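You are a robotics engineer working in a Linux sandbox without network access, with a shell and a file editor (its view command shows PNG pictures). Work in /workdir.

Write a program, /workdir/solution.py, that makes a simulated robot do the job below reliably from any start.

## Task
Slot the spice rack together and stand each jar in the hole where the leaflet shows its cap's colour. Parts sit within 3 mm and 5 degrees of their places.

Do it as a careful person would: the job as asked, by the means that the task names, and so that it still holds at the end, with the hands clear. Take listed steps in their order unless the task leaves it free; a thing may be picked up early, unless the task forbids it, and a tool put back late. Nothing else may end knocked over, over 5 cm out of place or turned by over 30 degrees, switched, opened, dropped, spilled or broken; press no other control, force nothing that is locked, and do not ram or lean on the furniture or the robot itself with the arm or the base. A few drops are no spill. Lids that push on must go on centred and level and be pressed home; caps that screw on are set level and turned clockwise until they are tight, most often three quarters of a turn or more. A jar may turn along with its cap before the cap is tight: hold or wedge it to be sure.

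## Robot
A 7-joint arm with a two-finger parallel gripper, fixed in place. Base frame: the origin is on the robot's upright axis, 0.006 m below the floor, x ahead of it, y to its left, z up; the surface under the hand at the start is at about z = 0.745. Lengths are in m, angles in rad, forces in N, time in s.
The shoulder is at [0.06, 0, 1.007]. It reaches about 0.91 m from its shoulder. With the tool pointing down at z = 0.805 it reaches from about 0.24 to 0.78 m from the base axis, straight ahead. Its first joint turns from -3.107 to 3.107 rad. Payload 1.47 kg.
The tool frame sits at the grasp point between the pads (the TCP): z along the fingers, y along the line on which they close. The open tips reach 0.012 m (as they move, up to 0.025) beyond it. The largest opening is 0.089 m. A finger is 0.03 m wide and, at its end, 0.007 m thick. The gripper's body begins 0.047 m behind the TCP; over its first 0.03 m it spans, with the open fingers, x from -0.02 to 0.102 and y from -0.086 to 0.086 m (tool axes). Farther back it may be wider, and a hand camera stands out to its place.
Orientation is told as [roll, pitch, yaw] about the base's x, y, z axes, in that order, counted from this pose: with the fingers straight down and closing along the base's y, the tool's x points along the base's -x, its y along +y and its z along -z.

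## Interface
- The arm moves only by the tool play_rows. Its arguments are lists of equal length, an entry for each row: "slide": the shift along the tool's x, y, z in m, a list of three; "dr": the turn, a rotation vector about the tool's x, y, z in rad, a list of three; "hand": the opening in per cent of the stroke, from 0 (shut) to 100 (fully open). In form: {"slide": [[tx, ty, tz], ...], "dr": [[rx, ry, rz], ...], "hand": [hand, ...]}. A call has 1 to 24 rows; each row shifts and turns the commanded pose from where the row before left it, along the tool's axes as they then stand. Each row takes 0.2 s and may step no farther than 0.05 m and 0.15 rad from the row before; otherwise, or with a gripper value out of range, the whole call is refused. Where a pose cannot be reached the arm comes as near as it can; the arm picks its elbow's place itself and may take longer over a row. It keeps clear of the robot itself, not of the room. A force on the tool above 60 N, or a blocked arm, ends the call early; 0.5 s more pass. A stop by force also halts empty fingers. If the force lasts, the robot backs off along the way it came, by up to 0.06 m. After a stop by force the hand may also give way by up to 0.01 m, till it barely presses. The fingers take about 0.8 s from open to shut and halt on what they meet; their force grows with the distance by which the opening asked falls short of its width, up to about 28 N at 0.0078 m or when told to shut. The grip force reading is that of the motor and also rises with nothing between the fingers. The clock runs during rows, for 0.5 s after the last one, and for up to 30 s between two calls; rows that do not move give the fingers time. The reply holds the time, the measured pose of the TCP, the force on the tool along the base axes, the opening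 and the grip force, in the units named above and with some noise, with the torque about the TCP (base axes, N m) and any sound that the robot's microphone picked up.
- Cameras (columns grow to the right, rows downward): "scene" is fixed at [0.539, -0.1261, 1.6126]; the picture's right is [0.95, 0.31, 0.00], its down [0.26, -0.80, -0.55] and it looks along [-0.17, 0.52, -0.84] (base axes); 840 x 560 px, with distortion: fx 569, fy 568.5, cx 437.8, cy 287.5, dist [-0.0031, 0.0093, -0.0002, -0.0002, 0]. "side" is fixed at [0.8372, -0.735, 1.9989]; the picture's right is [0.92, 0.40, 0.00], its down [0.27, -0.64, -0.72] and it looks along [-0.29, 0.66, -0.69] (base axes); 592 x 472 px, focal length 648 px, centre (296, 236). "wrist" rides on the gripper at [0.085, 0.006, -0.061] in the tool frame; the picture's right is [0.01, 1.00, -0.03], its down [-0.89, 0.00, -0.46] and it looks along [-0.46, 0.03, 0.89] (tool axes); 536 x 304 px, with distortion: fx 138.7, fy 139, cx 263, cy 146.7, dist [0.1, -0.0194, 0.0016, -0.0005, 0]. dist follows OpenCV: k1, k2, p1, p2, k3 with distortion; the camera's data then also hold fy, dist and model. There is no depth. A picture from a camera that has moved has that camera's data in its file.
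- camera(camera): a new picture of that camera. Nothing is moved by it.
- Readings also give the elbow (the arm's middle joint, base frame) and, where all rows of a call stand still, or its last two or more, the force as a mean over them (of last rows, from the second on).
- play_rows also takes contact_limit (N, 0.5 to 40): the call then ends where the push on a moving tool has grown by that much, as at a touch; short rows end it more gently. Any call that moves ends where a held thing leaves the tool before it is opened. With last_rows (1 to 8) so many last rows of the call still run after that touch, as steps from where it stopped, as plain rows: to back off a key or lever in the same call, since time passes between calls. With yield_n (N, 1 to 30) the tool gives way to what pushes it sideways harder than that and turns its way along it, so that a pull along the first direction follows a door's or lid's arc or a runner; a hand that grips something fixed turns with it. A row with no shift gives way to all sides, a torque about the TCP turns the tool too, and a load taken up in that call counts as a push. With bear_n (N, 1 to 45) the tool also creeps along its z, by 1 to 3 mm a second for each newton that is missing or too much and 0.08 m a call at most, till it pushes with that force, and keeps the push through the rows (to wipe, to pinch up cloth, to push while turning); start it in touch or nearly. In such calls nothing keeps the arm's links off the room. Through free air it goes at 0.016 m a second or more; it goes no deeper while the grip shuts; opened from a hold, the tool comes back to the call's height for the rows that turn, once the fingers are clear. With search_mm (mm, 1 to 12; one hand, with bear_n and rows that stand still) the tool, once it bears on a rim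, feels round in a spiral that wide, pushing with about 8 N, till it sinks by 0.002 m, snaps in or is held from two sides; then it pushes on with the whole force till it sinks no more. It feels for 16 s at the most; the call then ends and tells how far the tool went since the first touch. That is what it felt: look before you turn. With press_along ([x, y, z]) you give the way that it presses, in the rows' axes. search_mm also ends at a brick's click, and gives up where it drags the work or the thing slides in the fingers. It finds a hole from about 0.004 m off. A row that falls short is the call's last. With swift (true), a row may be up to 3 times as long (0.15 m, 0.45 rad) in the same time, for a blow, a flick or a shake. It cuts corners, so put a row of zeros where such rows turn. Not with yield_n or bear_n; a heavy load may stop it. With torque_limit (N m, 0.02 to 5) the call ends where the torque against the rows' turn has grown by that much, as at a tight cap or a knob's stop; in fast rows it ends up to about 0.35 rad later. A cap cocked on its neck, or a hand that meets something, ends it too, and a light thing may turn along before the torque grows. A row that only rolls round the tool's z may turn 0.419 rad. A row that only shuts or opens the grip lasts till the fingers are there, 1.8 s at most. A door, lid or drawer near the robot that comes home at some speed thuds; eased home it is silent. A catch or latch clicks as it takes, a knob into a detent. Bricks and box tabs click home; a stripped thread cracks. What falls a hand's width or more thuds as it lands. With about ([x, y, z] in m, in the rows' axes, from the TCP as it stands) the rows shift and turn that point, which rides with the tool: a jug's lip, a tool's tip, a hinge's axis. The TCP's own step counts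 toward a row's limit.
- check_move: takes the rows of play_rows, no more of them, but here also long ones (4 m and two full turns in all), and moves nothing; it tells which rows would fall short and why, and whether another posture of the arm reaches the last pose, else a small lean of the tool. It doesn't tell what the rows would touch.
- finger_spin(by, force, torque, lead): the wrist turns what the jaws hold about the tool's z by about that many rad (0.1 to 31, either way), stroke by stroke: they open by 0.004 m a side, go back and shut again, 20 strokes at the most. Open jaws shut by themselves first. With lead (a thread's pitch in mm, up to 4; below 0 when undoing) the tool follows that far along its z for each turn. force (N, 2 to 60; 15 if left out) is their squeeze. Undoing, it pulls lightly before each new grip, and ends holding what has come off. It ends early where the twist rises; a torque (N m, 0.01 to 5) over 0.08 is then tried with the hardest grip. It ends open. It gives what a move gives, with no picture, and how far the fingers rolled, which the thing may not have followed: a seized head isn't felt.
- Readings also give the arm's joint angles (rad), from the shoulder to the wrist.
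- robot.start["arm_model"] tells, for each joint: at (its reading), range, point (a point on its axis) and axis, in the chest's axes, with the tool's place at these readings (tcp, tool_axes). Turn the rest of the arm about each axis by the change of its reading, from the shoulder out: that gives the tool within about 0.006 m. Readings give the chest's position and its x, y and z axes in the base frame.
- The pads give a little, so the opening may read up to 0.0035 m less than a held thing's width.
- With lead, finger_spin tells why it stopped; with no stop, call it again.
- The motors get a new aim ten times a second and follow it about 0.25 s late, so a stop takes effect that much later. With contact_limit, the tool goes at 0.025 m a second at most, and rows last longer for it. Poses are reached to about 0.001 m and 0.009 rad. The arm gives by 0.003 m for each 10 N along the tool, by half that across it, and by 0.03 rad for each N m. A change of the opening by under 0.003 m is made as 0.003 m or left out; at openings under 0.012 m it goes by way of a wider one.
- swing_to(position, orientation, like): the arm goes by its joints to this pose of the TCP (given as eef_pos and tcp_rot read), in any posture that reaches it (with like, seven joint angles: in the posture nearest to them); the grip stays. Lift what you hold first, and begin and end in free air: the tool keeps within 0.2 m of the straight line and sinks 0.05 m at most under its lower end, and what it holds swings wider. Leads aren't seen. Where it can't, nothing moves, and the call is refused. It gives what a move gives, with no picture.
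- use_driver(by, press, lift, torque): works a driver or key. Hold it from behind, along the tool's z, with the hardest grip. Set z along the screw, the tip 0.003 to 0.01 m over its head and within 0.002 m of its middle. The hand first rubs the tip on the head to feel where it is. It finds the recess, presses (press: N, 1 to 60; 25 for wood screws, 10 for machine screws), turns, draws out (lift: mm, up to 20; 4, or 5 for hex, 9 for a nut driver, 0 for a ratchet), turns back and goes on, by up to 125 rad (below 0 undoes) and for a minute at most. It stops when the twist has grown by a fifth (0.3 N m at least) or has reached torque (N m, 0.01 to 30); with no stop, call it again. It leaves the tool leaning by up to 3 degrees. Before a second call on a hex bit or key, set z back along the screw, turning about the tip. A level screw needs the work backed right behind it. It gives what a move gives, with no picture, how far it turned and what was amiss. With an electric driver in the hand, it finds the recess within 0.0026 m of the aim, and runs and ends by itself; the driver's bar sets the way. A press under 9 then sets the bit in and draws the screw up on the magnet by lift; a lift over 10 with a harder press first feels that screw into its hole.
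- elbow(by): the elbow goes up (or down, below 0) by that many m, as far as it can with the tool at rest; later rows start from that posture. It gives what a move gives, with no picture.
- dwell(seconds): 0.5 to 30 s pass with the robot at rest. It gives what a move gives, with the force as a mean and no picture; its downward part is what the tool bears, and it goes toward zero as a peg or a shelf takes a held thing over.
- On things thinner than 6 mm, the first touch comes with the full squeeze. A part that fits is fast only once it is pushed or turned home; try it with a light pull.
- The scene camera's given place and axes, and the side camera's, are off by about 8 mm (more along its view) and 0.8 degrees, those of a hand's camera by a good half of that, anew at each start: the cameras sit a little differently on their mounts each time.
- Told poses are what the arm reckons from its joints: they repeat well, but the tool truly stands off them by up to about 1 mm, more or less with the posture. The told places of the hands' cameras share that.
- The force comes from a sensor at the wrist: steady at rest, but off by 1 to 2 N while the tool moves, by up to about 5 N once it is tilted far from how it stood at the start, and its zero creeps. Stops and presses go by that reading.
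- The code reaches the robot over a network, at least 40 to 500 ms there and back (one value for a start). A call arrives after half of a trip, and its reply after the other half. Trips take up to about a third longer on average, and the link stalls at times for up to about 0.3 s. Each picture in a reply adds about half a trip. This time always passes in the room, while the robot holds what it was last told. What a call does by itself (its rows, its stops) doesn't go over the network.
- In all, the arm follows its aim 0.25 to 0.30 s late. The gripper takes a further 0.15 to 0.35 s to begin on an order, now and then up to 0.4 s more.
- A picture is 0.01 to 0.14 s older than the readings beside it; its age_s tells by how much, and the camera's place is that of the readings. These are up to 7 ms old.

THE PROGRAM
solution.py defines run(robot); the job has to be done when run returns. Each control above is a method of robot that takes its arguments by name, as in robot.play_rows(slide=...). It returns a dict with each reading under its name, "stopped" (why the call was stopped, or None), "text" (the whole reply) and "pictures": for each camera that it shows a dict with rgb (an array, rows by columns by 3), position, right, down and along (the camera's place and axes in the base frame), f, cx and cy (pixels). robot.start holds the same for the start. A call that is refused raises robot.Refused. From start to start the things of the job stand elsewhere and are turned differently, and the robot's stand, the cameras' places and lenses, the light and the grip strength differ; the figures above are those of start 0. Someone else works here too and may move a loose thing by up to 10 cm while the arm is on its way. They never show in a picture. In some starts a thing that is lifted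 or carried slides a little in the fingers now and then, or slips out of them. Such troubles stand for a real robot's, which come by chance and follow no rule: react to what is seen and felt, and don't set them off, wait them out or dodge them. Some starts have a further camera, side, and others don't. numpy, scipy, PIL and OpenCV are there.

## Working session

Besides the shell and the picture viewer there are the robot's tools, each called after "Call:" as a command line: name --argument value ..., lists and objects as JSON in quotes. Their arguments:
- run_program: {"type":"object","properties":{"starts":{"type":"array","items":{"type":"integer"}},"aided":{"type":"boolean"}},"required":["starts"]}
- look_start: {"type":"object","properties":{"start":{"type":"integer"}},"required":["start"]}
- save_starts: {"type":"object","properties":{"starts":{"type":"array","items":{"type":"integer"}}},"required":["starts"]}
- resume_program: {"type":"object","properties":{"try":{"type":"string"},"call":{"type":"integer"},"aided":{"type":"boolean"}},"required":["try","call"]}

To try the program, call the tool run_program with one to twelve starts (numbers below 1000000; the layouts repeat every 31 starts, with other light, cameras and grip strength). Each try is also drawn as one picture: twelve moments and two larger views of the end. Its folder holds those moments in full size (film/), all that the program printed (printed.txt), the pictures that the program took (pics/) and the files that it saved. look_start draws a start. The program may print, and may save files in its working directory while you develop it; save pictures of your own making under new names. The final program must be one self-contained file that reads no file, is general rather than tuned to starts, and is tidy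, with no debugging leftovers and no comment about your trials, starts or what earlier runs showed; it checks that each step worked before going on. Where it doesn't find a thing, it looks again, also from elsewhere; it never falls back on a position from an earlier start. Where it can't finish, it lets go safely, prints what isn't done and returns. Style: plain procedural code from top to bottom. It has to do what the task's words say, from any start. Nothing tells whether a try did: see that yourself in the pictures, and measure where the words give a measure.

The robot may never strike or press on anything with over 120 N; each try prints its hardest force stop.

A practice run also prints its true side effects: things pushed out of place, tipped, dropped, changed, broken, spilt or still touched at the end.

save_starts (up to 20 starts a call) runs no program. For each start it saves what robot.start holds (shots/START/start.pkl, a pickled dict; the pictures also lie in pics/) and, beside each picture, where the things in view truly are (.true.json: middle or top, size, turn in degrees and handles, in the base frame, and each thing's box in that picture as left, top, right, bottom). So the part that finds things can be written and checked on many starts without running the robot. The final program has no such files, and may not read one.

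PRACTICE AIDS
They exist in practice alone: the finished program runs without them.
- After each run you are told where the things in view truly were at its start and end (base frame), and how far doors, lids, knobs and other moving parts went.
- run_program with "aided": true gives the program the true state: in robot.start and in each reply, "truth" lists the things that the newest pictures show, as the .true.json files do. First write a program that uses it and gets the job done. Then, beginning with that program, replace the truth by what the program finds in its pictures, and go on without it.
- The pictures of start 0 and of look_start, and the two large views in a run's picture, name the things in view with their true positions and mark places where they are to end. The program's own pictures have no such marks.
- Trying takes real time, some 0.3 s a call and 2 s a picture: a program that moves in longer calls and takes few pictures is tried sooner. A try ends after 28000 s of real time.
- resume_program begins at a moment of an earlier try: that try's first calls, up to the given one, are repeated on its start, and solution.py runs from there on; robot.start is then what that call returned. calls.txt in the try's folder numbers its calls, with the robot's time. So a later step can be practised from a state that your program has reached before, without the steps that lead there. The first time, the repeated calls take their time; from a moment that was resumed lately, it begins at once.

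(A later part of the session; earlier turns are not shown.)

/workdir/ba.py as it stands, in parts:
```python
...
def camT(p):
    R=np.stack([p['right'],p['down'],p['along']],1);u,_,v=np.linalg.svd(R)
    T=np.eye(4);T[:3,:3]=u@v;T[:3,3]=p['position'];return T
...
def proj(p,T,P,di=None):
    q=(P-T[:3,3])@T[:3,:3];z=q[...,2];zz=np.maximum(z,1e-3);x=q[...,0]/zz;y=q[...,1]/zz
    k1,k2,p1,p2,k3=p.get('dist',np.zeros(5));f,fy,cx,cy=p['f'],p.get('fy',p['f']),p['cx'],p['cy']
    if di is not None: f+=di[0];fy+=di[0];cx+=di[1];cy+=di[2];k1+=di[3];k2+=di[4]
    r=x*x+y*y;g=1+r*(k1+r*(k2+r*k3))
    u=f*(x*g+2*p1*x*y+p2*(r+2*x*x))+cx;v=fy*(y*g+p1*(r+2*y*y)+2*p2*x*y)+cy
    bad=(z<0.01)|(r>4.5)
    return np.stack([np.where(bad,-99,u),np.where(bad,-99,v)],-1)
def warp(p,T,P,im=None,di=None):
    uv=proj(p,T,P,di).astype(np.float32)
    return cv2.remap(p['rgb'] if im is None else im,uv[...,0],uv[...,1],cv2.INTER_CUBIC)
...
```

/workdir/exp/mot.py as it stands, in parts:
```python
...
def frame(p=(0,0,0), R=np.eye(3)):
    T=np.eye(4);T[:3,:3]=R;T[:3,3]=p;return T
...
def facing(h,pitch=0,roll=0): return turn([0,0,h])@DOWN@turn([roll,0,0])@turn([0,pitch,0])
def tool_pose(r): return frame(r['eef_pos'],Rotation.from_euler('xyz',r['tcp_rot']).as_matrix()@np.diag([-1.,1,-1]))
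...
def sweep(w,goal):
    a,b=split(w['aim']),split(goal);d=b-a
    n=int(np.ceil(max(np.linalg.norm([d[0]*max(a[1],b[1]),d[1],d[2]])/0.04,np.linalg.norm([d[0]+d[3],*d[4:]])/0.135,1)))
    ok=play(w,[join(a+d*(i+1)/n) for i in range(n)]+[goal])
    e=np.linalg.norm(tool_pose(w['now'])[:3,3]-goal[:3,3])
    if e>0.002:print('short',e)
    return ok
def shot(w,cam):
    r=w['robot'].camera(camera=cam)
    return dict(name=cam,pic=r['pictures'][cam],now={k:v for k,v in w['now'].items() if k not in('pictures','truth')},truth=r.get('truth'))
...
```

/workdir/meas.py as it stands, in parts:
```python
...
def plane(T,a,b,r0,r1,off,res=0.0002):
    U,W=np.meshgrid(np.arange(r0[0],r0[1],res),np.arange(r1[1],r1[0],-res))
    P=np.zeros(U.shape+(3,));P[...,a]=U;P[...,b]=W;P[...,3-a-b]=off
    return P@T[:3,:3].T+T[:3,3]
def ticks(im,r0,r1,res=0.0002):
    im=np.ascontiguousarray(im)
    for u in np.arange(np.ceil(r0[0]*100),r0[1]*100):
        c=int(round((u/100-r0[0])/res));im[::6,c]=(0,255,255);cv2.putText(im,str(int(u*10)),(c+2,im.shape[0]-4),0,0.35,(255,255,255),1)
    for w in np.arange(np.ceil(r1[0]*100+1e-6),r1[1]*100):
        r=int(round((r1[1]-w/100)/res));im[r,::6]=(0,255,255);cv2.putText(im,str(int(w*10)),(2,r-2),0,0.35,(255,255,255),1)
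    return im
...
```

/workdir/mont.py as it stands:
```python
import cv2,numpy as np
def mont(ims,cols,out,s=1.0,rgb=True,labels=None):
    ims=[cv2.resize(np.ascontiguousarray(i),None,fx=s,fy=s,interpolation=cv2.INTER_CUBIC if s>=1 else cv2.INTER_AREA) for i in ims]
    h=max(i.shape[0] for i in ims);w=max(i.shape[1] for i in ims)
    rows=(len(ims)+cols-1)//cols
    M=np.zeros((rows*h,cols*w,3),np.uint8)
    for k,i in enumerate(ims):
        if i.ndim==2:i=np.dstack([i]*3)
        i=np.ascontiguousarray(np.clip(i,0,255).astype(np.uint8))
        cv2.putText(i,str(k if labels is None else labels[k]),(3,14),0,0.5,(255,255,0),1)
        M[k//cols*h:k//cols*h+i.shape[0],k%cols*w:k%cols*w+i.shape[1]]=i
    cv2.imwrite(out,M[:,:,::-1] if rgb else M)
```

Call:
run_program --starts '[1,2,3,6,7,9,10,11,13,15]' --aided true

```text
start 1: the program ran to its end; ended at 38 s after 29 calls; force stops 0; side effects: none; picture: runs/005_start1/film.png
truly, at the start (base frame, m): spice rack foot middle [0.333, 0.508, 0.744], turned -48.0 degrees; stepped side middle [0.092, 0.535, 0.794], turned 133.0 degrees; jar holder middle [0.053, 0.687, 0.754], turned -134.0 degrees; stepped side middle [0.196, 0.633, 0.794], turned 133.0 degrees; jar holder middle [0.178, 0.37, 0.754], turned -48.0 degrees; riser board middle [0.22, 0.405, 0.773], turned 129.0 degrees; step shelf middle [0.108, 0.627, 0.754], turned 50.0 degrees; basil jar middle [0.295, 0.236, 0.784], turned -124.0 degrees; chilli jar middle [0.394, 0.118, 0.776], turned -115.0 degrees; cumin jar middle [0.539, 0.486, 0.776], turned 68.0 degrees; garlic jar middle [0.482, 0.422, 0.784], turned 78.0 degrees; ginger jar middle [0.432, 0.301, 0.784], turned -36.0 degrees; paprika jar middle [0.607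, 0.393, 0.776], turned 26.0 degrees; turmeric jar middle [0.385, 0.333, 0.784], turned 66.0 degrees; salt jar middle [0.403, 0.224, 0.784], turned -38.0 degrees; sumac jar middle [0.357, 0.268, 0.784], turned 174.0 degrees
truly, at the end (base frame, m): spice rack foot middle [0.333, 0.508, 0.744], turned -48.0 degrees; stepped side middle [0.092, 0.535, 0.794], turned 133.0 degrees; jar holder middle [0.053, 0.687, 0.754], turned -134.0 degrees; stepped side middle [0.196, 0.633, 0.794], turned 133.0 degrees; jar holder middle [0.178, 0.37, 0.754], turned -48.0 degrees; riser board middle [0.22, 0.405, 0.773], turned 129.0 degrees; step shelf middle [0.108, 0.627, 0.754], turned 50.0 degrees; basil jar middle [0.295, 0.236, 0.784], turned -124.0 degrees; chilli jar middle [0.394, 0.118, 0.776], turned -115.0 degrees; cumin jar middle [0.539, 0.486, 0.776], turned 68.0 degrees; garlic jar middle [0.482, 0.422, 0.784], turned 78.0 degrees; ginger jar middle [0.432, 0.301, 0.784], turned -36.0 degrees; paprika jar middle [0.607, 0.393, 0.776], turned 26.0 degrees; turmeric jar middle [0.385, 0.333, 0.784], turned 66.0 degrees; salt jar middle [0.403, 0.224, 0.784], turned -38.0 degrees; sumac jar middle [0.357, 0.268, 0.784], turned 174.0 degrees
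short 0.002089057699645454
short 0.0021481739241366337
short 0.0022979511858565137
[1.852, -0.789, -0.401, 2.244, -0.288, 1.641, 0.555]

start 2: the program ran to its end; ended at 47 s after 29 calls; force stops 0; side effects: none; picture: runs/005_start2/film.png
truly, at the start (base frame, m): spice rack foot middle [0.533, 0.229, 0.74], turned -91.0 degrees; stepped side middle [0.374, 0.419, 0.793], turned 90.0 degrees; jar holder middle [0.437, -0.034, 0.75], turned -2.0 degrees; stepped side middle [0.525, 0.418, 0.793], turned 90.0 degrees; jar holder middle [0.454, 0.484, 0.75], turned 1.0 degrees; riser board middle [0.452, 0.014, 0.77], turned 176.0 degrees; step shelf middle [0.45, 0.566, 0.75], turned -179.0 degrees; basil jar middle [0.343, 0.197, 0.782], turned 106.0 degrees; chilli jar middle [0.301, 0.325, 0.782], turned -152.0 degrees; cumin jar middle [0.771, -0.063, 0.774], turned 82.0 degrees; sumac jar middle [0.472, -0.115, 0.774], turned 44.0 degrees; ginger jar middle [0.381, 0.303, 0.782], turned 25.0 degrees; paprika jar middle [0.651, -0.024, 0.774], turned 29.0 degrees; garlic jar middle [0.328, 0.274, 0.782], turned -99.0 degrees; salt jar middle [0.381, 0.115, 0.782], turned -125.0 degrees; turmeric jar middle [0.402, 0.202, 0.782], turned 21.0 degrees
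truly, at the end (base frame, m): spice rack foot middle [0.533, 0.229, 0.74], turned -91.0 degrees; stepped side middle [0.374, 0.419, 0.793], turned 90.0 degrees; jar holder middle [0.437, -0.034, 0.75], turned -2.0 degrees; stepped side middle [0.525, 0.418, 0.793], turned 90.0 degrees; jar holder middle [0.454, 0.484, 0.75], turned 1.0 degrees; riser board middle [0.452, 0.014, 0.77], turned 176.0 degrees; step shelf middle [0.45, 0.566, 0.75], turned -179.0 degrees; basil jar middle [0.343, 0.197, 0.782], turned 106.0 degrees; chilli jar middle [0.301, 0.325, 0.782], turned -152.0 degrees; cumin jar middle [0.771, -0.063, 0.774], turned 82.0 degrees; sumac jar middle [0.472, -0.115, 0.774], turned 44.0 degrees; ginger jar middle [0.381, 0.303, 0.782], turned 25.0 degrees; paprika jar middle [0.651, -0.024, 0.774], turned 29.0 degrees; garlic jar middle [0.328, 0.274, 0.782], turned -99.0 degrees; salt jar middle [0.381, 0.115, 0.782], turned -125.0 degrees; turmeric jar middle [0.402, 0.202, 0.782], turned 21.0 degrees
[1.314, -0.925, -0.435, 2.283, -0.349, 1.721, 0.579]

start 3: the program ran to its end; ended at 42 s after 29 calls; force stops 0; side effects: none; picture: runs/005_start3/film.png
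truly, at the start (base frame, m): spice rack foot middle [0.444, 0.514, 0.745], turned -52.0 degrees; stepped side middle [0.178, 0.548, 0.801], turned 133.0 degrees; jar holder middle [0.136, 0.712, 0.755], turned 40.0 degrees; stepped side middle [0.295, 0.657, 0.801], turned 133.0 degrees; jar holder middle [0.275, 0.383, 0.755], turned -49.0 degrees; riser board middle [0.329, 0.436, 0.777], turned 136.0 degrees; step shelf middle [0.193, 0.649, 0.755], turned -138.0 degrees; basil jar middle [0.359, 0.187, 0.781], turned 136.0 degrees; chilli jar middle [0.455, 0.147, 0.788], turned 57.0 degrees; cumin jar middle [0.645, 0.284, 0.788], turned 40.0 degrees; sumac jar middle [0.424, 0.251, 0.788], turned 167.0 degrees; ginger jar middle [0.508, 0.194, 0.788], turned 121.0 degrees; paprika jar middle [0.617, 0.517, 0.781], turned -173.0 degrees; garlic jar middle [0.553, 0.239, 0.788], turned -163.0 degrees; salt jar middle [0.61, 0.337, 0.788], turned -119.0 degrees; turmeric jar middle [0.508, 0.277, 0.788], turned -165.0 degrees
truly, at the end (base frame, m): spice rack foot middle [0.444, 0.514, 0.745], turned -52.0 degrees; stepped side middle [0.178, 0.548, 0.801], turned 133.0 degrees; jar holder middle [0.136, 0.712, 0.755], turned 40.0 degrees; stepped side middle [0.295, 0.657, 0.801], turned 133.0 degrees; jar holder middle [0.275, 0.383, 0.755], turned -49.0 degrees; riser board middle [0.329, 0.436, 0.777], turned 136.0 degrees; step shelf middle [0.193, 0.649, 0.755], turned -138.0 degrees; basil jar middle [0.359, 0.187, 0.781], turned 136.0 degrees; chilli jar middle [0.455, 0.147, 0.788], turned 57.0 degrees; cumin jar middle [0.645, 0.284, 0.788], turned 40.0 degrees; sumac jar middle [0.424, 0.251, 0.788], turned 167.0 degrees; ginger jar middle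 [0.508, 0.194, 0.788], turned 121.0 degrees; paprika jar middle [0.617, 0.517, 0.781], turned -173.0 degrees; garlic jar middle [0.553, 0.239, 0.788], turned -163.0 degrees; salt jar middle [0.61, 0.337, 0.788], turned -119.0 degrees; turmeric jar middle [0.508, 0.277, 0.788], turned -165.0 degrees
short 0.01059789398475646
short 0.011098329849934785
short 0.010256875560384337
short 0.011919213709128079
short 0.017789720322204185
short 0.015204535611740884
short 0.01690823987882022
short 0.013729136596265004
short 0.03161995072502252
[1.562, -0.909, -0.293, 2.41, -0.257, 1.571, 0.51]

start 6: the program ran to its end; ended at 49 s after 29 calls; force stops 0; side effects: none; picture: runs/005_start6/film.png
truly, at the start (base frame, m): spice rack foot middle [0.371, 0.527, 0.752], turned -49.0 degrees; stepped side middle [0.138, 0.53, 0.801], turned 134.0 degrees; jar holder middle [0.513, 0.301, 0.761], turned -133.0 degrees; stepped side middle [0.238, 0.628, 0.801], turned 134.0 degrees; jar holder middle [0.15, 0.62, 0.761], turned 44.0 degrees; riser board middle [0.463, 0.347, 0.779], turned -132.0 degrees; step shelf middle [0.095, 0.678, 0.761], turned 43.0 degrees; basil jar middle [0.328, 0.222, 0.761], turned -44.0 degrees; chilli jar middle [0.407, 0.159, 0.783], turned -98.0 degrees; cumin jar middle [0.579, 0.499, 0.783], turned 90.0 degrees; sumac jar middle [0.223, 0.388, 0.79], turned 71.0 degrees; ginger jar middle [0.282, 0.428, 0.79], turned -17.0 degrees; paprika jar middle [0.689, 0.41, 0.783], turned -88.0 degrees; garlic jar middle [0.173, 0.436, 0.79], turned -149.0 degrees; salt jar middle [0.246, 0.474, 0.79], turned -19.0 degrees; turmeric jar middle [0.362, 0.318, 0.79], turned -13.0 degrees
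truly, at the end (base frame, m): spice rack foot middle [0.371, 0.527, 0.752], turned -49.0 degrees; stepped side middle [0.138, 0.53, 0.801], turned 134.0 degrees; jar holder middle [0.513, 0.301, 0.761], turned -133.0 degrees; stepped side middle [0.238, 0.628, 0.801], turned 134.0 degrees; jar holder middle [0.15, 0.62, 0.761], turned 44.0 degrees; riser board middle [0.463, 0.347, 0.779], turned -132.0 degrees; step shelf middle [0.095, 0.678, 0.761], turned 43.0 degrees; basil jar middle [0.328, 0.222, 0.761], turned -44.0 degrees; chilli jar middle [0.407, 0.159, 0.783], turned -98.0 degrees; cumin jar middle [0.579, 0.499, 0.783], turned 90.0 degrees; sumac jar middle [0.223, 0.388, 0.79], turned 71.0 degrees; ginger jar middle [0.282, 0.428, 0.79], turned -17.0 degrees; paprika jar middle [0.689, 0.41, 0.783], turned -88.0 degrees; garlic jar middle [0.173, 0.436, 0.79], turned -149.0 degrees; salt jar middle [0.246, 0.474, 0.79], turned -19.0 degrees; turmeric jar middle [0.362, 0.318, 0.79], turned -13.0 degrees
[1.712, -0.766, -0.349, 2.25, -0.241, 1.625, 0.485]

start 7: the program ran to its end; ended at 36 s after 29 calls; force stops 0; side effects: none; picture: runs/005_start7/film.png
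truly, at the start (base frame, m): spice rack foot middle [0.262, 0.476, 0.752], turned -33.0 degrees; stepped side middle [-0.011, 0.481, 0.802], turned 138.0 degrees; jar holder middle [-0.055, 0.623, 0.761], turned -131.0 degrees; stepped side middle [0.101, 0.591, 0.802], turned 141.0 degrees; jar holder middle [0.005, 0.572, 0.761], turned -134.0 degrees; riser board middle [0.203, 0.365, 0.78], turned 137.0 degrees; step shelf middle [0.16, 0.32, 0.761], turned -45.0 degrees; sumac jar middle [0.482, 0.401, 0.792], turned -114.0 degrees; chilli jar middle [0.274, 0.139, 0.784], turned -169.0 degrees; cumin jar middle [0.369, 0.576, 0.784], turned -162.0 degrees; garlic jar middle [0.345, 0.244, 0.792], turned -147.0 degrees; ginger jar middle [0.371, 0.3, 0.792], turned 155.0 degrees; paprika jar middle [0.593, 0.496, 0.784], turned -31.0 degrees; salt jar middle [0.422, 0.362, 0.792], turned 113.0 degrees; pepper jar middle [0.439, 0.256, 0.792], turned -71.0 degrees; basil jar middle [0.333, 0.113, 0.784], turned -50.0 degrees
truly, at the end (base frame, m): spice rack foot middle [0.262, 0.476, 0.752], turned -33.0 degrees; stepped side middle [-0.011, 0.481, 0.802], turned 138.0 degrees; jar holder middle [-0.055, 0.623, 0.761], turned -131.0 degrees; stepped side middle [0.101, 0.591, 0.802], turned 141.0 degrees; jar holder middle [0.005, 0.572, 0.761], turned -134.0 degrees; riser board middle [0.203, 0.365, 0.78], turned 137.0 degrees; step shelf middle [0.16, 0.32, 0.761], turned -45.0 degrees; sumac jar middle [0.482, 0.401, 0.792], turned -114.0 degrees; chilli jar middle [0.274, 0.139, 0.784], turned -169.0 degrees; cumin jar middle [0.369, 0.576, 0.784], turned -162.0 degrees; garlic jar middle [0.345, 0.244, 0.792], turned -147.0 degrees; ginger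 jar middle [0.371, 0.3, 0.792], turned 155.0 degrees; paprika jar middle [0.593, 0.496, 0.784], turned -31.0 degrees; salt jar middle [0.422, 0.362, 0.792], turned 113.0 degrees; pepper jar middle [0.439, 0.256, 0.792], turned -71.0 degrees; basil jar middle [0.333, 0.113, 0.784], turned -50.0 degrees
[1.688, -0.71, -0.271, 2.236, -0.175, 1.6, 0.408]

start 9: the program ran to its end; ended at 41 s after 29 calls; force stops 0; side effects: none; picture: runs/005_start9/film.png
truly, at the start (base frame, m): spice rack foot middle [0.28, 0.551, 0.752], turned -46.0 degrees; stepped side middle [-0.004, 0.564, 0.804], turned 135.0 degrees; jar holder middle [-0.051, 0.717, 0.762], turned 55.0 degrees; stepped side middle [0.084, 0.671, 0.804], turned 136.0 degrees; jar holder middle [0.006, 0.66, 0.762], turned 53.0 degrees; riser board middle [0.17, 0.436, 0.782], turned 140.0 degrees; step shelf middle [0.124, 0.382, 0.762], turned -35.0 degrees; salt jar middle [0.41, 0.296, 0.793], turned 60.0 degrees; chilli jar middle [0.377, 0.356, 0.793], turned 121.0 degrees; cumin jar middle [0.367, 0.684, 0.785], turned 12.0 degrees; pepper jar middle [0.445, 0.538, 0.785], turned -159.0 degrees; ginger jar middle [0.362, 0.269, 0.793], turned 113.0 degrees; paprika jar middle [0.62, 0.498, 0.785], turned -169.0 degrees; sumac jar middle [0.232, 0.23, 0.785], turned -16.0 degrees; basil jar middle [0.523, 0.311, 0.785], turned 92.0 degrees; garlic jar middle [0.324, 0.199, 0.793], turned 3.0 degrees
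truly, at the end (base frame, m): spice rack foot middle [0.28, 0.551, 0.752], turned -46.0 degrees; stepped side middle [-0.004, 0.564, 0.804], turned 135.0 degrees; jar holder middle [-0.051, 0.717, 0.762], turned 55.0 degrees; stepped side middle [0.084, 0.671, 0.804], turned 136.0 degrees; jar holder middle [0.006, 0.66, 0.762], turned 53.0 degrees; riser board middle [0.17, 0.436, 0.782], turned 140.0 degrees; step shelf middle [0.124, 0.382, 0.762], turned -35.0 degrees; salt jar middle [0.41, 0.296, 0.793], turned 60.0 degrees; chilli jar middle [0.377, 0.356, 0.793], turned 121.0 degrees; cumin jar middle [0.367, 0.684, 0.785], turned 12.0 degrees; pepper jar middle [0.445, 0.538, 0.785], turned -159.0 degrees; ginger jar middle [0.362, 0.269, 0.793], turned 113.0 degrees; paprika jar middle [0.62, 0.498, 0.785], turned -169.0 degrees; sumac jar middle [0.232, 0.23, 0.785], turned -16.0 degrees; basil jar middle [0.523, 0.311, 0.785], turned 92.0 degrees; garlic jar middle [0.324, 0.199, 0.793], turned 3.0 degrees
[1.998, -0.777, -0.429, 2.227, -0.297, 1.641, 0.56]

start 10: the program ran to its end; ended at 36 s after 29 calls; force stops 0; side effects: none; picture: runs/005_start10/film.png
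truly, at the start (base frame, m): spice rack foot middle [0.414, 0.425, 0.758], turned -50.0 degrees; stepped side middle [0.163, 0.45, 0.811], turned 133.0 degrees; jar holder middle [0.262, 0.281, 0.768], turned 132.0 degrees; stepped side middle [0.273, 0.553, 0.811], turned 133.0 degrees; jar holder middle [0.175, 0.544, 0.768], turned -139.0 degrees; riser board middle [0.324, 0.331, 0.788], turned 128.0 degrees; step shelf middle [0.115, 0.611, 0.768], turned -138.0 degrees; sumac jar middle [0.713, 0.297, 0.768], turned -58.0 degrees; chilli jar middle [0.512, 0.053, 0.792], turned 82.0 degrees; cumin jar middle [0.492, 0.541, 0.792], turned 96.0 degrees; garlic jar middle [0.476, 0.136, 0.799], turned 35.0 degrees; ginger jar middle [0.496, 0.245, 0.799], turned 162.0 degrees; paprika jar middle [0.754, 0.416, 0.792], turned -144.0 degrees; salt jar middle [0.515, 0.173, 0.799], turned 12.0 degrees; pepper jar middle [0.558, 0.48, 0.792], turned 96.0 degrees; basil jar middle [0.603, 0.143, 0.792], turned -113.0 degrees
truly, at the end (base frame, m): spice rack foot middle [0.414, 0.425, 0.758], turned -50.0 degrees; stepped side middle [0.163, 0.45, 0.811], turned 133.0 degrees; jar holder middle [0.262, 0.281, 0.768], turned 132.0 degrees; stepped side middle [0.273, 0.553, 0.811], turned 133.0 degrees; jar holder middle [0.175, 0.544, 0.768], turned -139.0 degrees; riser board middle [0.324, 0.331, 0.788], turned 128.0 degrees; step shelf middle [0.115, 0.611, 0.768], turned -138.0 degrees; sumac jar middle [0.713, 0.297, 0.768], turned -58.0 degrees; chilli jar middle [0.512, 0.053, 0.792], turned 82.0 degrees; cumin jar middle [0.492, 0.541, 0.792], turned 96.0 degrees; garlic jar middle [0.476, 0.136, 0.799], turned 35.0 degrees; ginger jar middle [0.496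, 0.245, 0.799], turned 162.0 degrees; paprika jar middle [0.754, 0.416, 0.792], turned -144.0 degrees; salt jar middle [0.515, 0.173, 0.799], turned 12.0 degrees; pepper jar middle [0.558, 0.48, 0.792], turned 96.0 degrees; basil jar middle [0.603, 0.143, 0.792], turned -113.0 degrees
[1.47, -0.78, -0.305, 2.267, -0.213, 1.627, 0.438]

start 11: the program ran to its end; ended at 42 s after 29 calls; force stops 0; side effects: none; picture: runs/005_start11/film.png
truly, at the start (base frame, m): spice rack foot middle [0.348, 0.422, 0.744], turned -43.0 degrees; stepped side middle [0.116, 0.43, 0.797], turned 137.0 degrees; jar holder middle [0.242, 0.248, 0.754], turned 148.0 degrees; stepped side middle [0.218, 0.54, 0.797], turned 137.0 degrees; jar holder middle [0.122, 0.527, 0.754], turned 43.0 degrees; riser board middle [0.286, 0.304, 0.774], turned 143.0 degrees; step shelf middle [0.065, 0.581, 0.754], turned -141.0 degrees; basil jar middle [0.519, 0.31, 0.785], turned 18.0 degrees; chilli jar middle [0.481, 0.051, 0.778], turned 139.0 degrees; cumin jar middle [0.398, 0.55, 0.778], turned 31.0 degrees; salt jar middle [0.409, 0.109, 0.785], turned -139.0 degrees; ginger jar middle [0.46, 0.151, 0.785], turned 175.0 degrees; paprika jar middle [0.623, 0.236, 0.778], turned 89.0 degrees; turmeric jar middle [0.446, 0.223, 0.785], turned 52.0 degrees; sumac jar middle [0.559, 0.481, 0.778], turned -174.0 degrees; garlic jar middle [0.51, 0.21, 0.785], turned 81.0 degrees
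truly, at the end (base frame, m): spice rack foot middle [0.348, 0.422, 0.744], turned -43.0 degrees; stepped side middle [0.116, 0.43, 0.797], turned 137.0 degrees; jar holder middle [0.242, 0.248, 0.754], turned 148.0 degrees; stepped side middle [0.218, 0.54, 0.797], turned 137.0 degrees; jar holder middle [0.122, 0.527, 0.754], turned 43.0 degrees; riser board middle [0.286, 0.304, 0.774], turned 143.0 degrees; step shelf middle [0.065, 0.581, 0.754], turned -141.0 degrees; basil jar middle [0.519, 0.31, 0.785], turned 18.0 degrees; chilli jar middle [0.481, 0.051, 0.778], turned 139.0 degrees; cumin jar middle [0.398, 0.55, 0.778], turned 31.0 degrees; salt jar middle [0.409, 0.109, 0.785], turned -139.0 degrees; ginger jar middle [0.46, 0.151, 0.785], turned 175.0 degrees; paprika jar middle [0.623, 0.236, 0.778], turned 89.0 degrees; turmeric jar middle [0.446, 0.223, 0.785], turned 52.0 degrees; sumac jar middle [0.559, 0.481, 0.778], turned -174.0 degrees; garlic jar middle [0.51, 0.21, 0.785], turned 81.0 degrees
[1.489, -0.747, -0.265, 2.257, -0.18, 1.613, 0.407]

start 13: the program ran to its end; ended at 42 s after 29 calls; force stops 0; side effects: none; picture: runs/005_start13/film.png
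truly, at the start (base frame, m): spice rack foot middle [0.455, 0.429, 0.758], turned -47.0 degrees; stepped side middle [0.218, 0.463, 0.811], turned 137.0 degrees; jar holder middle [0.286, 0.273, 0.768], turned -43.0 degrees; stepped side middle [0.321, 0.572, 0.811], turned 137.0 degrees; jar holder middle [0.227, 0.56, 0.768], turned -131.0 degrees; riser board middle [0.338, 0.322, 0.788], turned 131.0 degrees; step shelf middle [0.168, 0.617, 0.768], turned 52.0 degrees; pepper jar middle [0.819, 0.387, 0.792], turned -126.0 degrees; chilli jar middle [0.392, 0.116, 0.792], turned 133.0 degrees; cumin jar middle [0.526, 0.232, 0.8], turned -8.0 degrees; turmeric jar middle [0.435, 0.162, 0.8], turned -157.0 degrees; ginger jar middle [0.502, 0.083, 0.8], turned 155.0 degrees; paprika jar middle [0.593, 0.197, 0.8], turned -82.0 degrees; garlic jar middle [0.53, 0.163, 0.8], turned -77.0 degrees; salt jar middle [0.642, 0.248, 0.8], turned 143.0 degrees; basil jar middle [0.594, 0.463, 0.792], turned -32.0 degrees
truly, at the end (base frame, m): spice rack foot middle [0.455, 0.429, 0.758], turned -47.0 degrees; stepped side middle [0.218, 0.463, 0.811], turned 137.0 degrees; jar holder middle [0.286, 0.273, 0.768], turned -43.0 degrees; stepped side middle [0.321, 0.572, 0.811], turned 137.0 degrees; jar holder middle [0.227, 0.56, 0.768], turned -131.0 degrees; riser board middle [0.338, 0.322, 0.788], turned 131.0 degrees; step shelf middle [0.168, 0.617, 0.768], turned 52.0 degrees; pepper jar middle [0.819, 0.387, 0.792], turned -126.0 degrees; chilli jar middle [0.392, 0.116, 0.792], turned 133.0 degrees; cumin jar middle [0.526, 0.232, 0.8], turned -8.0 degrees; turmeric jar middle [0.435, 0.162, 0.8], turned -157.0 degrees; ginger jar middle [0.502,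 0.083, 0.8], turned 155.0 degrees; paprika jar middle [0.593, 0.197, 0.8], turned -82.0 degrees; garlic jar middle [0.53, 0.163, 0.8], turned -77.0 degrees; salt jar middle [0.642, 0.248, 0.8], turned 143.0 degrees; basil jar middle [0.594, 0.463, 0.792], turned -32.0 degrees
short 0.0020074945887309306
[1.342, -0.775, -0.262, 2.274, -0.175, 1.62, 0.384]

start 15: the program ran to its end; ended at 46 s after 29 calls; force stops 0; side effects: none; picture: runs/005_start15/film.png
truly, at the start (base frame, m): spice rack foot middle [0.497, 0.167, 0.749], turned -86.0 degrees; stepped side middle [0.317, 0.335, 0.806], turned 94.0 degrees; jar holder middle [0.282, 0.146, 0.76], turned 105.0 degrees; stepped side middle [0.478, 0.345, 0.806], turned 94.0 degrees; jar holder middle [0.396, 0.406, 0.76], turned -176.0 degrees; riser board middle [0.371, 0.134, 0.782], turned 99.0 degrees; step shelf middle [0.389, 0.49, 0.76], turned 6.0 degrees; sumac jar middle [0.639, 0.124, 0.786], turned 57.0 degrees; chilli jar middle [0.594, -0.093, 0.793], turned -75.0 degrees; cumin jar middle [0.755, -0.083, 0.786], turned 55.0 degrees; garlic jar middle [0.462, -0.049, 0.793], turned -2.0 degrees; ginger jar middle [0.408, -0.103, 0.793], turned -107.0 degrees; paprika jar middle [0.382, -0.029, 0.793], turned -109.0 degrees; salt jar middle [0.461, -0.103, 0.793], turned 14.0 degrees; pepper jar middle [0.521, -0.159, 0.786], turned 92.0 degrees; basil jar middle [0.319, -0.192, 0.786], turned -59.0 degrees
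truly, at the end (base frame, m): spice rack foot middle [0.497, 0.167, 0.749], turned -86.0 degrees; stepped side middle [0.317, 0.335, 0.806], turned 94.0 degrees; jar holder middle [0.282, 0.146, 0.76], turned 105.0 degrees; stepped side middle [0.478, 0.345, 0.806], turned 94.0 degrees; jar holder middle [0.396, 0.406, 0.76], turned -176.0 degrees; riser board middle [0.371, 0.134, 0.782], turned 99.0 degrees; step shelf middle [0.389, 0.49, 0.76], turned 6.0 degrees; sumac jar middle [0.639, 0.124, 0.786], turned 57.0 degrees; chilli jar middle [0.594, -0.093, 0.793], turned -75.0 degrees; cumin jar middle [0.755, -0.083, 0.786], turned 55.0 degrees; garlic jar middle [0.462, -0.049, 0.793], turned -2.0 degrees; ginger jar middle [0.408, -0.103, 0.793], turned -107.0 degrees; paprika jar middle [0.382, -0.029, 0.793], turned -109.0 degrees; salt jar middle [0.461, -0.103, 0.793], turned 14.0 degrees; pepper jar middle [0.521, -0.159, 0.786], turned 92.0 degrees; basil jar middle [0.319, -0.192, 0.786], turned -59.0 degrees
[0.869, -0.829, -0.262, 2.297, -0.199, 1.655, 0.351]
```

```bash
cd /workdir; cp solution.py exp/survey.py; cat exp/mot.py - > solution.py <<'E'
def run(robot):
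    w=dict(robot=robot,now=robot.start,aim=tool_pose(robot.start),hand=100)
    log=[]
    eye=np.array(robot.start['pictures']['scene']['position'])
    p=np.array([0.42,0.22,1.12]);d=p-eye;hd=np.arctan2(d[1],d[0]);el=np.arctan2(-d[2],np.hypot(*d[:2]))
    for R,hand in [(facing(hd,-el),100),(facing(hd,-el),45),(facing(hd,-el),7),(facing(hd-np.pi/2,0,-el),45)]:
        w['hand']=hand
        sweep(w,frame(p,R));w['now']=robot.dwell(seconds=1)
        log.append(shot(w,'scene'));log.append(shot(w,'wrist'))
    pickle.dump((robot.start,log),open('log.pkl','wb'))
E
```

```text
(no output)
```

Call:
run_program --starts '[3]' --aided true

```text
start 3: the program ran to its end; ended at 19 s after 16 calls; force stops 0; side effects: none; picture: runs/006_start3/film.png
truly, at the start (base frame, m): spice rack foot middle [0.444, 0.514, 0.745], turned -52.0 degrees; stepped side middle [0.178, 0.548, 0.801], turned 133.0 degrees; jar holder middle [0.136, 0.712, 0.755], turned 40.0 degrees; stepped side middle [0.295, 0.657, 0.801], turned 133.0 degrees; jar holder middle [0.275, 0.383, 0.755], turned -49.0 degrees; riser board middle [0.329, 0.436, 0.777], turned 136.0 degrees; step shelf middle [0.193, 0.649, 0.755], turned -138.0 degrees; basil jar middle [0.359, 0.187, 0.781], turned 136.0 degrees; chilli jar middle [0.455, 0.147, 0.788], turned 57.0 degrees; cumin jar middle [0.645, 0.284, 0.788], turned 40.0 degrees; sumac jar middle [0.424, 0.251, 0.788], turned 167.0 degrees; ginger jar middle [0.508, 0.194, 0.788], turned 121.0 degrees; paprika jar middle [0.617, 0.517, 0.781], turned -173.0 degrees; garlic jar middle [0.553, 0.239, 0.788], turned -163.0 degrees; salt jar middle [0.61, 0.337, 0.788], turned -119.0 degrees; turmeric jar middle [0.508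, 0.277, 0.788], turned -165.0 degrees
truly, at the end (base frame, m): spice rack foot middle [0.444, 0.514, 0.745], turned -52.0 degrees; stepped side middle [0.178, 0.548, 0.801], turned 133.0 degrees; jar holder middle [0.136, 0.712, 0.755], turned 40.0 degrees; stepped side middle [0.295, 0.657, 0.801], turned 133.0 degrees; jar holder middle [0.275, 0.383, 0.755], turned -49.0 degrees; riser board middle [0.329, 0.436, 0.777], turned 136.0 degrees; step shelf middle [0.193, 0.649, 0.755], turned -138.0 degrees; basil jar middle [0.359, 0.187, 0.781], turned 136.0 degrees; chilli jar middle [0.455, 0.147, 0.788], turned 57.0 degrees; cumin jar middle [0.645, 0.284, 0.788], turned 40.0 degrees; sumac jar middle [0.424, 0.251, 0.788], turned 167.0 degrees; ginger jar middle [0.508, 0.194, 0.788], turned 121.0 degrees; paprika jar middle [0.617, 0.517, 0.781], turned -173.0 degrees; garlic jar middle [0.553, 0.239, 0.788], turned -163.0 degrees; salt jar middle [0.61, 0.337, 0.788], turned -119.0 degrees; turmeric jar middle [0.508, 0.277, 0.788], turned -165.0 degrees
```

```bash
cd /workdir; cat > src/a_shapes.py <<'E'
import cv2
import numpy as np
from scipy import ndimage
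from scipy.optimize import linear_sum_assignment
from scipy.spatial.transform import Rotation

MM = 0.001
DEG = np.pi / 180
UP = np.array([0.0, 0.0, 1.0])


# ---------------------------------------------------------------- frames

def turn(vector):
    """Rotation matrix of a rotation vector."""
    return cv2.Rodrigues(np.asarray(vector, float))[0]


def rotvec(matrix):
    return Rotation.from_matrix(matrix[:3, :3]).as_rotvec()


def frame(place=(0, 0, 0), axes=np.eye(3)):
    pose = np.eye(4)
    pose[:3, :3] = axes
    pose[:3, 3] = place
    return pose


def inverse(pose):
    return frame(-pose[:3, :3].T @ pose[:3, 3], pose[:3, :3].T)


def outward(pose, points):
    """Points given in a frame, told in its parent frame."""
    return np.asarray(points) @ pose[:3, :3].T + pose[:3, 3]


def inward(pose, points):
    """Points given in the parent frame, told in the frame."""
    return (np.asarray(points) - pose[:3, 3]) @ pose[:3, :3]


def shifted(pose, by):
    return frame(pose[:3, 3] + by, pose[:3, :3])


def turned(pose, vector, about):
    """The pose after a turn about a point; both are given in its parent frame."""
    rotation = turn(vector)
    return frame(about + rotation @ (pose[:3, 3] - about), rotation @ pose[:3, :3])


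def unit(vectors):
    return vectors / (np.linalg.norm(vectors, axis=-1, keepdims=True) + 1e-12)


def wrap(angle):
    return (angle + np.pi) % (2 * np.pi) - np.pi


def bearing(vector):
    return np.arctan2(vector[1], vector[0])


def apart(pose, other):
    return np.linalg.norm(pose[:3, 3] - other[:3, 3])


# ---------------------------------------------------------------- shapes
# Every thing is a flat outline (its x and y) with a thickness (its z). Measures are
# nominal millimetres; the true size of the kit is measured as one common scale.

FLAT = np.eye(3)
ON_EDGE = turn([np.pi / 2, 0, 0])
FACE_DOWN = turn([np.pi, 0, 0])

BOARD = 6.0
FOOT_HEIGHT = 18.0
SLOT_DEPTH = 12.0
SIDE_X = 122.0
RISER_Y = 17.0
RISER_HEIGHT = 61.5
ROW_Y = 35.0
HOLE_PITCH = 45.0
FRONT_SHOULDER = 39.5
SHELF_SHOULDER = 61.5
BACK_SHOULDER = 92.0
SIDE_HEIGHT = 107.0
TAB = 15.0
JAR_RADIUS = 19.0
JAR_HEIGHT = 85.3
CAP_HEIGHT = 18.0
TRAY = 8.0
BATTEN = 8.0


def oblong(x, y, length, width):
    return np.array([[-1, -1], [1, -1], [1, 1], [-1, 1]]) * [length / 2, width / 2] + [x, y]


def circle(x, y, radius):
    angles = np.arange(32) * np.pi / 16
    return np.c_[x + radius * np.cos(angles), y + radius * np.sin(angles)]


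def side_outline():
    steps = [(60, 55, SHELF_SHOULDER), (55, 45, BACK_SHOULDER), (45, 25, SIDE_HEIGHT),
             (25, 15, BACK_SHOULDER), (15, 9, SHELF_SHOULDER), (9, -25, FRONT_SHOULDER),
             (-25, -45, FRONT_SHOULDER + TAB), (-45, -60, FRONT_SHOULDER)]
    corners = [(-60, 0), (60, 0)] + [(x, height) for a, b, height in steps for x in (a, b)]
    return np.array(corners, float) - [0, SIDE_HEIGHT / 2]


def make_shape(outline, holes, thickness):
    """Points along the rims with their outward normals, and a map of the distance to the outline."""
    rim, normals = [], []
    for loop in [outline] + [hole[::-1] for hole in holes]:
        for a, b in zip(loop, np.roll(loop, -1, 0)):
            count = max(1, int(np.linalg.norm(b - a) / 4))
            rim += [a + (b - a) * (i + 0.5) / count for i in range(count)]
            normals += [unit(np.array([b[1] - a[1], a[0] - b[0]]))] * count
    half = np.r_[np.abs(outline).max(0), thickness / 2]
    corner = half[:2] + 30
    solid = np.zeros((int(corner[1] * 8), int(corner[0] * 8)), np.uint8)
    for loop, value in [(outline, 1)] + [(hole, 0) for hole in holes]:
        cv2.fillPoly(solid, [np.round((loop + corner) * 4).astype(np.int32)], value)
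    field = (ndimage.distance_transform_edt(1 - solid) - ndimage.distance_transform_edt(solid)) / 4
    inner = np.argwhere(field[::24, ::24] < -2)[:, ::-1] * 6.0 - corner
    return dict(rim=np.array(rim), normals=np.array(normals), half=half, corner=corner,
                field=field.astype(np.float32), inner=inner)


SHAPES = {
    "foot": make_shape(oblong(0, 0, 270, 140), [oblong(-SIDE_X, 0, 7, 121), oblong(SIDE_X, 0, 7, 121),
                                                oblong(0, RISER_Y, 221, 7)], FOOT_HEIGHT),
    "side": make_shape(side_outline(), [], BOARD),
    "riser": make_shape(oblong(0, 0, 220, RISER_HEIGHT), [], BOARD),
    "shelf": make_shape(oblong(0, 0, 270, 54), [oblong(-SIDE_X, 0, 7, 41), oblong(SIDE_X, 0, 7, 41)], BOARD),
    "holder": make_shape(oblong(0, 0, 270, 54), [oblong(-SIDE_X, 0, 7, 21), oblong(SIDE_X, 0, 7, 21)]
                         + [circle(i * HOLE_PITCH, 0, 20) for i in range(-2, 3)], BOARD),
    "jar": make_shape(circle(0, 0, JAR_RADIUS), [], JAR_HEIGHT),
}


def shape_distance(shape, points):
    """Signed distance of points from a shape, both in the shape's own millimetres."""
    cells = (points[..., :2] + shape["corner"]) * 4
    near = np.clip(cells, 0, np.array(shape["field"].shape[::-1]) - 1)
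    index = (near + 0.5).astype(int)
    across = shape["field"][index[..., 1], index[..., 0]] + np.linalg.norm(cells - near, axis=-1) / 4
    along = np.abs(points[..., 2]) - shape["half"][2]
    return np.hypot(np.maximum(across, 0), np.maximum(along, 0)) + np.minimum(np.maximum(across, along), 0)


def hand_boxes(opening):
    """The gripper as boxes (pose in the tool frame, half sizes) at an opening."""
    pad = opening / MM / 2
    joint = np.array([pad + 26, np.sqrt(55 ** 2 - (pad - 9) ** 2) - 91])
    links = [(joint + [-22.3, 61], joint + [-22.3, 22], 15, 3.7),
             (joint + [-20, 42], joint + [-17, 20], 9, 4),
             (joint + [-20, 20], joint + [6, -6], 9, 9),
             (joint + [-11, 20], [20, -76], 15, 7),
             (joint + [6, 4], [40, -95], 9, 11)]
    boxes = []
    for a, b, width, thick in links:
        for way in (-1, 1):
            start, end = np.r_[0, way * a[0], a[1]], np.r_[0, way * b[0], b[1]]
            lean = np.arctan2(start[1] - end[1], end[2] - start[2])
            boxes.append(((start + end) / 2, [lean, 0, 0], [width, thick, np.linalg.norm(end - start) / 2]))
    boxes += [([0, 0, -82], [0, 0, 0], [22, 44, 20]),
              ([0, 0, -126], [0, 0, 0], [38, 50, 26]),
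              ([86, 6, -66], [0, -0.48, 0], [13, 13, 13]),
              ([58, 6, -102], [0, 0.75, 0], [5, 5, 40])]
    return [(frame(np.array(middle) * MM, turn(lean)), np.array(half) * MM) for middle, lean, half in boxes]
E
cat > t_grip.py <<'E'
exec(open('src/a_shapes.py').read())
import pickle,itertools
from ba import camT,proj
from mont import mont
st,log=pickle.load(open('runs/006_start3/log.pkl','rb'))
def tool_pose(r): return frame(r['eef_pos'],Rotation.from_euler('xyz',r['tcp_rot']).as_matrix()@np.diag([-1.,1,-1]))
ims=[]
for k,s in enumerate(log[::2]):
    p=s['pic'];T=tool_pose(s['now']);C=camT(p)
    c=proj(p,C,outward(T,[0,0,-0.06])).astype(int);S=3
    x0,y0=c[0]-130,max(c[1]-130,0)
    im=cv2.resize(np.clip(255*(p['rgb']/255.)**0.6,0,255).astype(np.uint8)[y0:y0+240,x0:x0+260],None,fx=S,fy=S,interpolation=cv2.INTER_CUBIC)
    for B,h in hand_boxes(s['now']['gripper_width']):
        cs=np.array(list(itertools.product([-1,1],repeat=3)))
        uv=(proj(p,C,outward(T@B,cs*h))-[x0,y0]+0.5+OFF)*S if 'OFF' in dir() else (proj(p,C,outward(T@B,cs*h))-[x0,y0]+0.5)*S
        for i in range(8):
            for j in range(i):
                if abs(cs[i]-cs[j]).sum()==2: cv2.line(im,tuple(uv[i].astype(int)),tuple(uv[j].astype(int)),(0,255,0),1)
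    ims.append(im)
mont(ims,2,'v/a.png')
E
python3 t_grip.py
```

```text
(no output)
```

View /workdir/v/a.png

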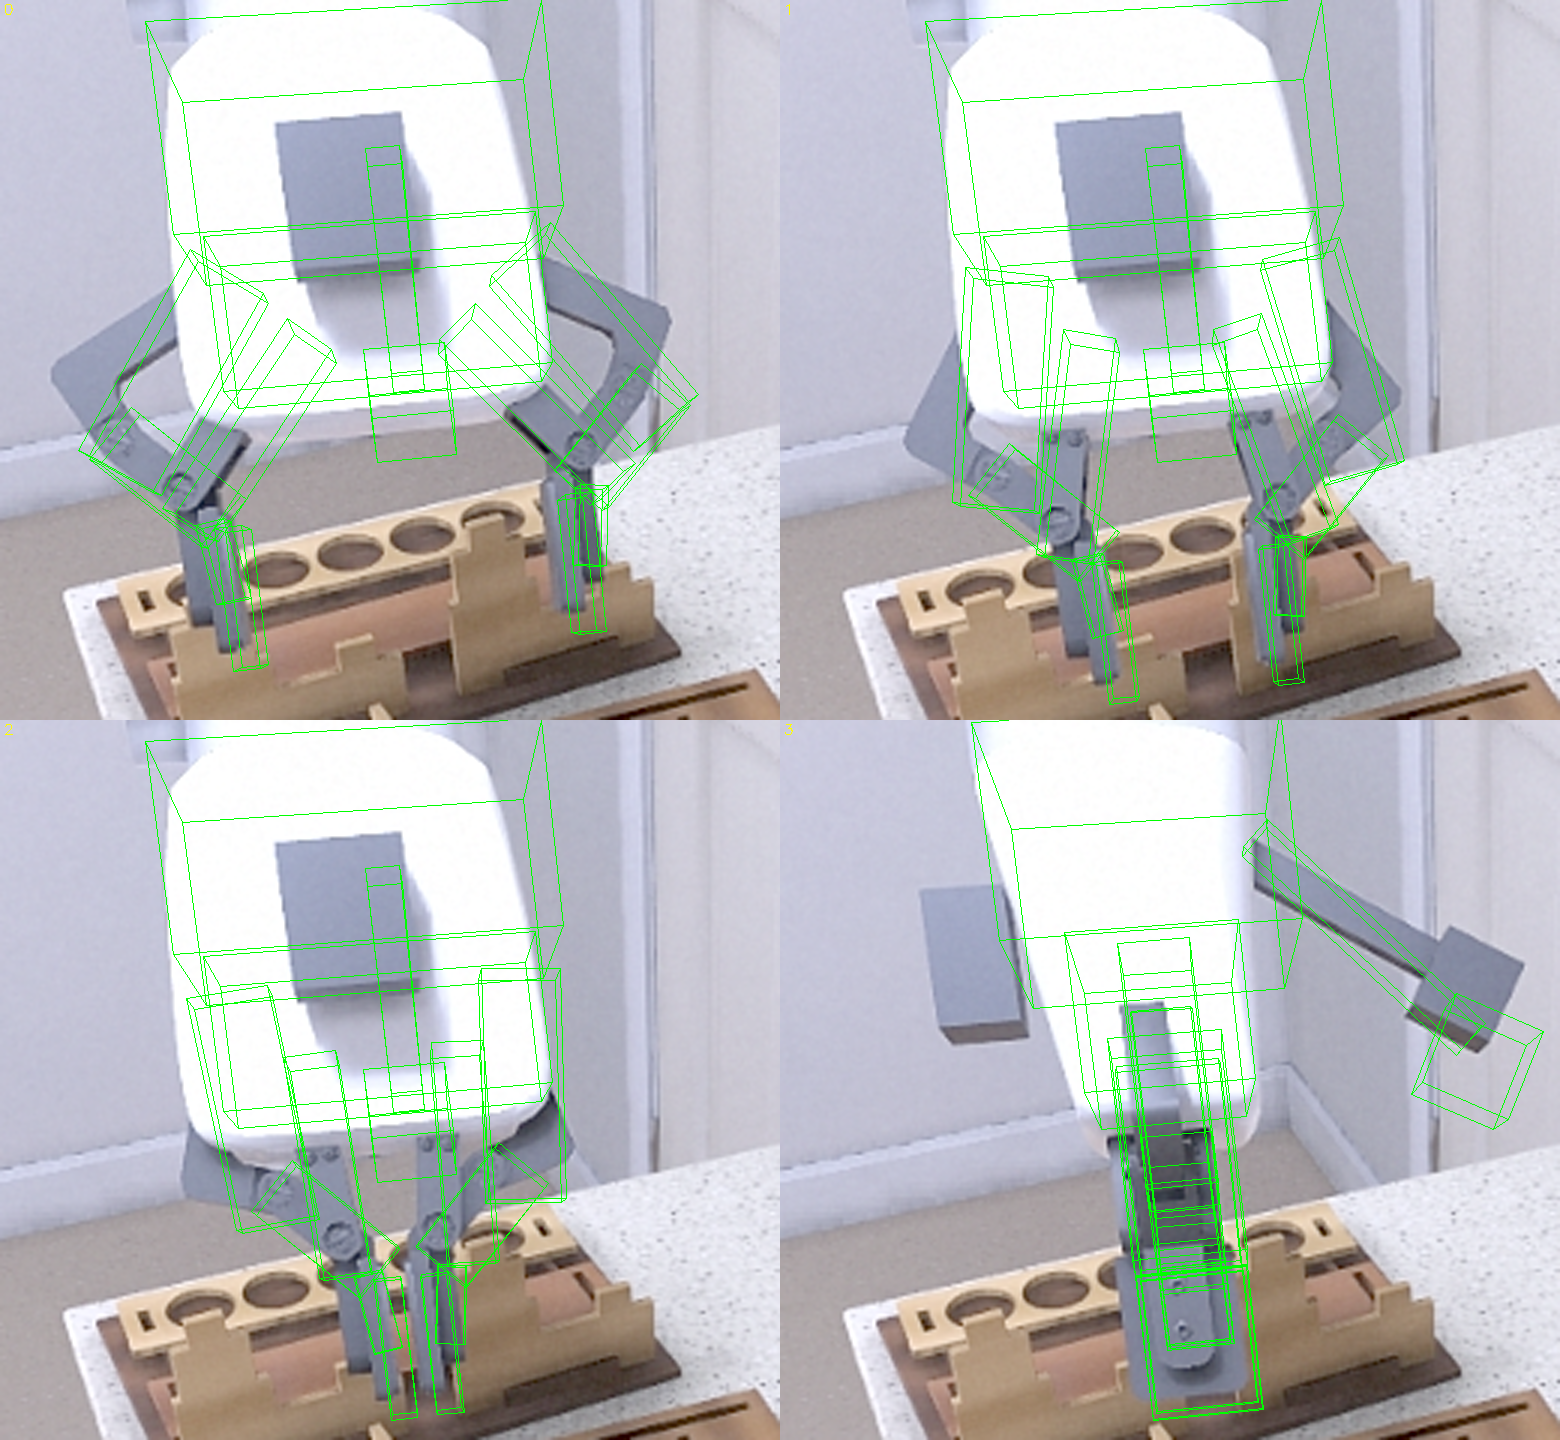

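```bash
cd /workdir; cat > t_grip2.py <<'E'
from meas import plane,ticks,warp,camT
exec(open('src/a_shapes.py').read())
import pickle
from mont import mont
st,log=pickle.load(open('runs/006_start3/log.pkl','rb'))
def tool_pose(r): return frame(r['eef_pos'],Rotation.from_euler('xyz',r['tcp_rot']).as_matrix()@np.diag([-1.,1,-1]))
ims=[]
for k,a,r0 in [(0,1,(-0.02,0.1)),(2,1,(-.02,.08)),(6,0,(-.065,.11))]:
    s=log[k];p=dict(s['pic']);p['cx']-=6.7;p['cy']-=5.7;T=tool_pose(s['now']);C=camT(p)
    r1=(-0.16,0.03)
    im=warp(p,C,plane(T,a,2,r0,r1,0,0.00025))
    ims.append(ticks(np.clip(255*(im/255.)**0.8,0,255).astype(np.uint8),r0,r1,0.00025));print(s['now']['gripper_width'])
print(inward(tool_pose(log[1]['now']),log[1]['pic']['position']))
cv2.imwrite('v/a.png',np.hstack(ims)[:,:,::-1])
import glob
for f in sorted(glob.glob('shots/*/start.pkl')):
    d=pickle.load(open(f,'rb'));T=tool_pose(d);p=d['pictures']['wrist'];print(np.round(inward(T,p['position']),3),np.round(p['along']@T[:3,:3],2),p['f'],p['dist'][:2])
E
python3 t_grip2.py
```

```text
0.0888
0.0395
0.0395
[ 0.08706283  0.00423794 -0.06277829]
[ 0.085  0.006 -0.061] [-0.46  0.03  0.89] 138.7 [ 0.1    -0.0194]
[ 0.093 -0.006 -0.063] [-0.56  0.01  0.83] 201.8 [ 0.0625 -0.0313]
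[ 0.087  0.002 -0.063] [-0.5  -0.    0.87] 156.9 [ 0.0394 -0.0114]
[ 0.093  0.003 -0.064] [-0.56  0.06  0.83] 190.2 [ 0.0409 -0.0215]
[ 0.09   0.005 -0.065] [-0.55 -0.02  0.83] 191.6 [ 0.0514 -0.022 ]
[ 0.092 -0.001 -0.06 ] [-0.55 -0.06  0.83] 123.6 [ 0.0689 -0.0103]
[ 0.087 -0.004 -0.066] [-0.58  0.05  0.82] 180.8 [ 0.0369 -0.0169]
[ 0.096  0.    -0.066] [-0.55  0.02  0.83] 142.4 [0.0521 0.0037]
[ 0.087  0.004 -0.063] [-0.57  0.05  0.82] 136.8 [ 0.0789 -0.0143]
[ 0.093 -0.001 -0.061] [-0.47  0.01  0.88] 160.4 [ 0.0431 -0.0128]
[ 0.083  0.002 -0.06 ] [-0.44  0.05  0.9 ] 157.0 [ 0.088  -0.0219]
[ 0.088 -0.001 -0.061] [-0.55 -0.05  0.83] 152.9 [ 0.0912 -0.0218]
[ 0.09  -0.002 -0.066] [-0.55  0.02  0.83] 123.1 [ 0.0301 -0.0007]
[ 0.087  0.004 -0.066] [-0.45  0.    0.89] 139.0 [ 0.1    -0.0191]
[ 0.086  0.003 -0.06 ] [-0.51 -0.05  0.86] 150.3 [ 0.0695 -0.0159]
```

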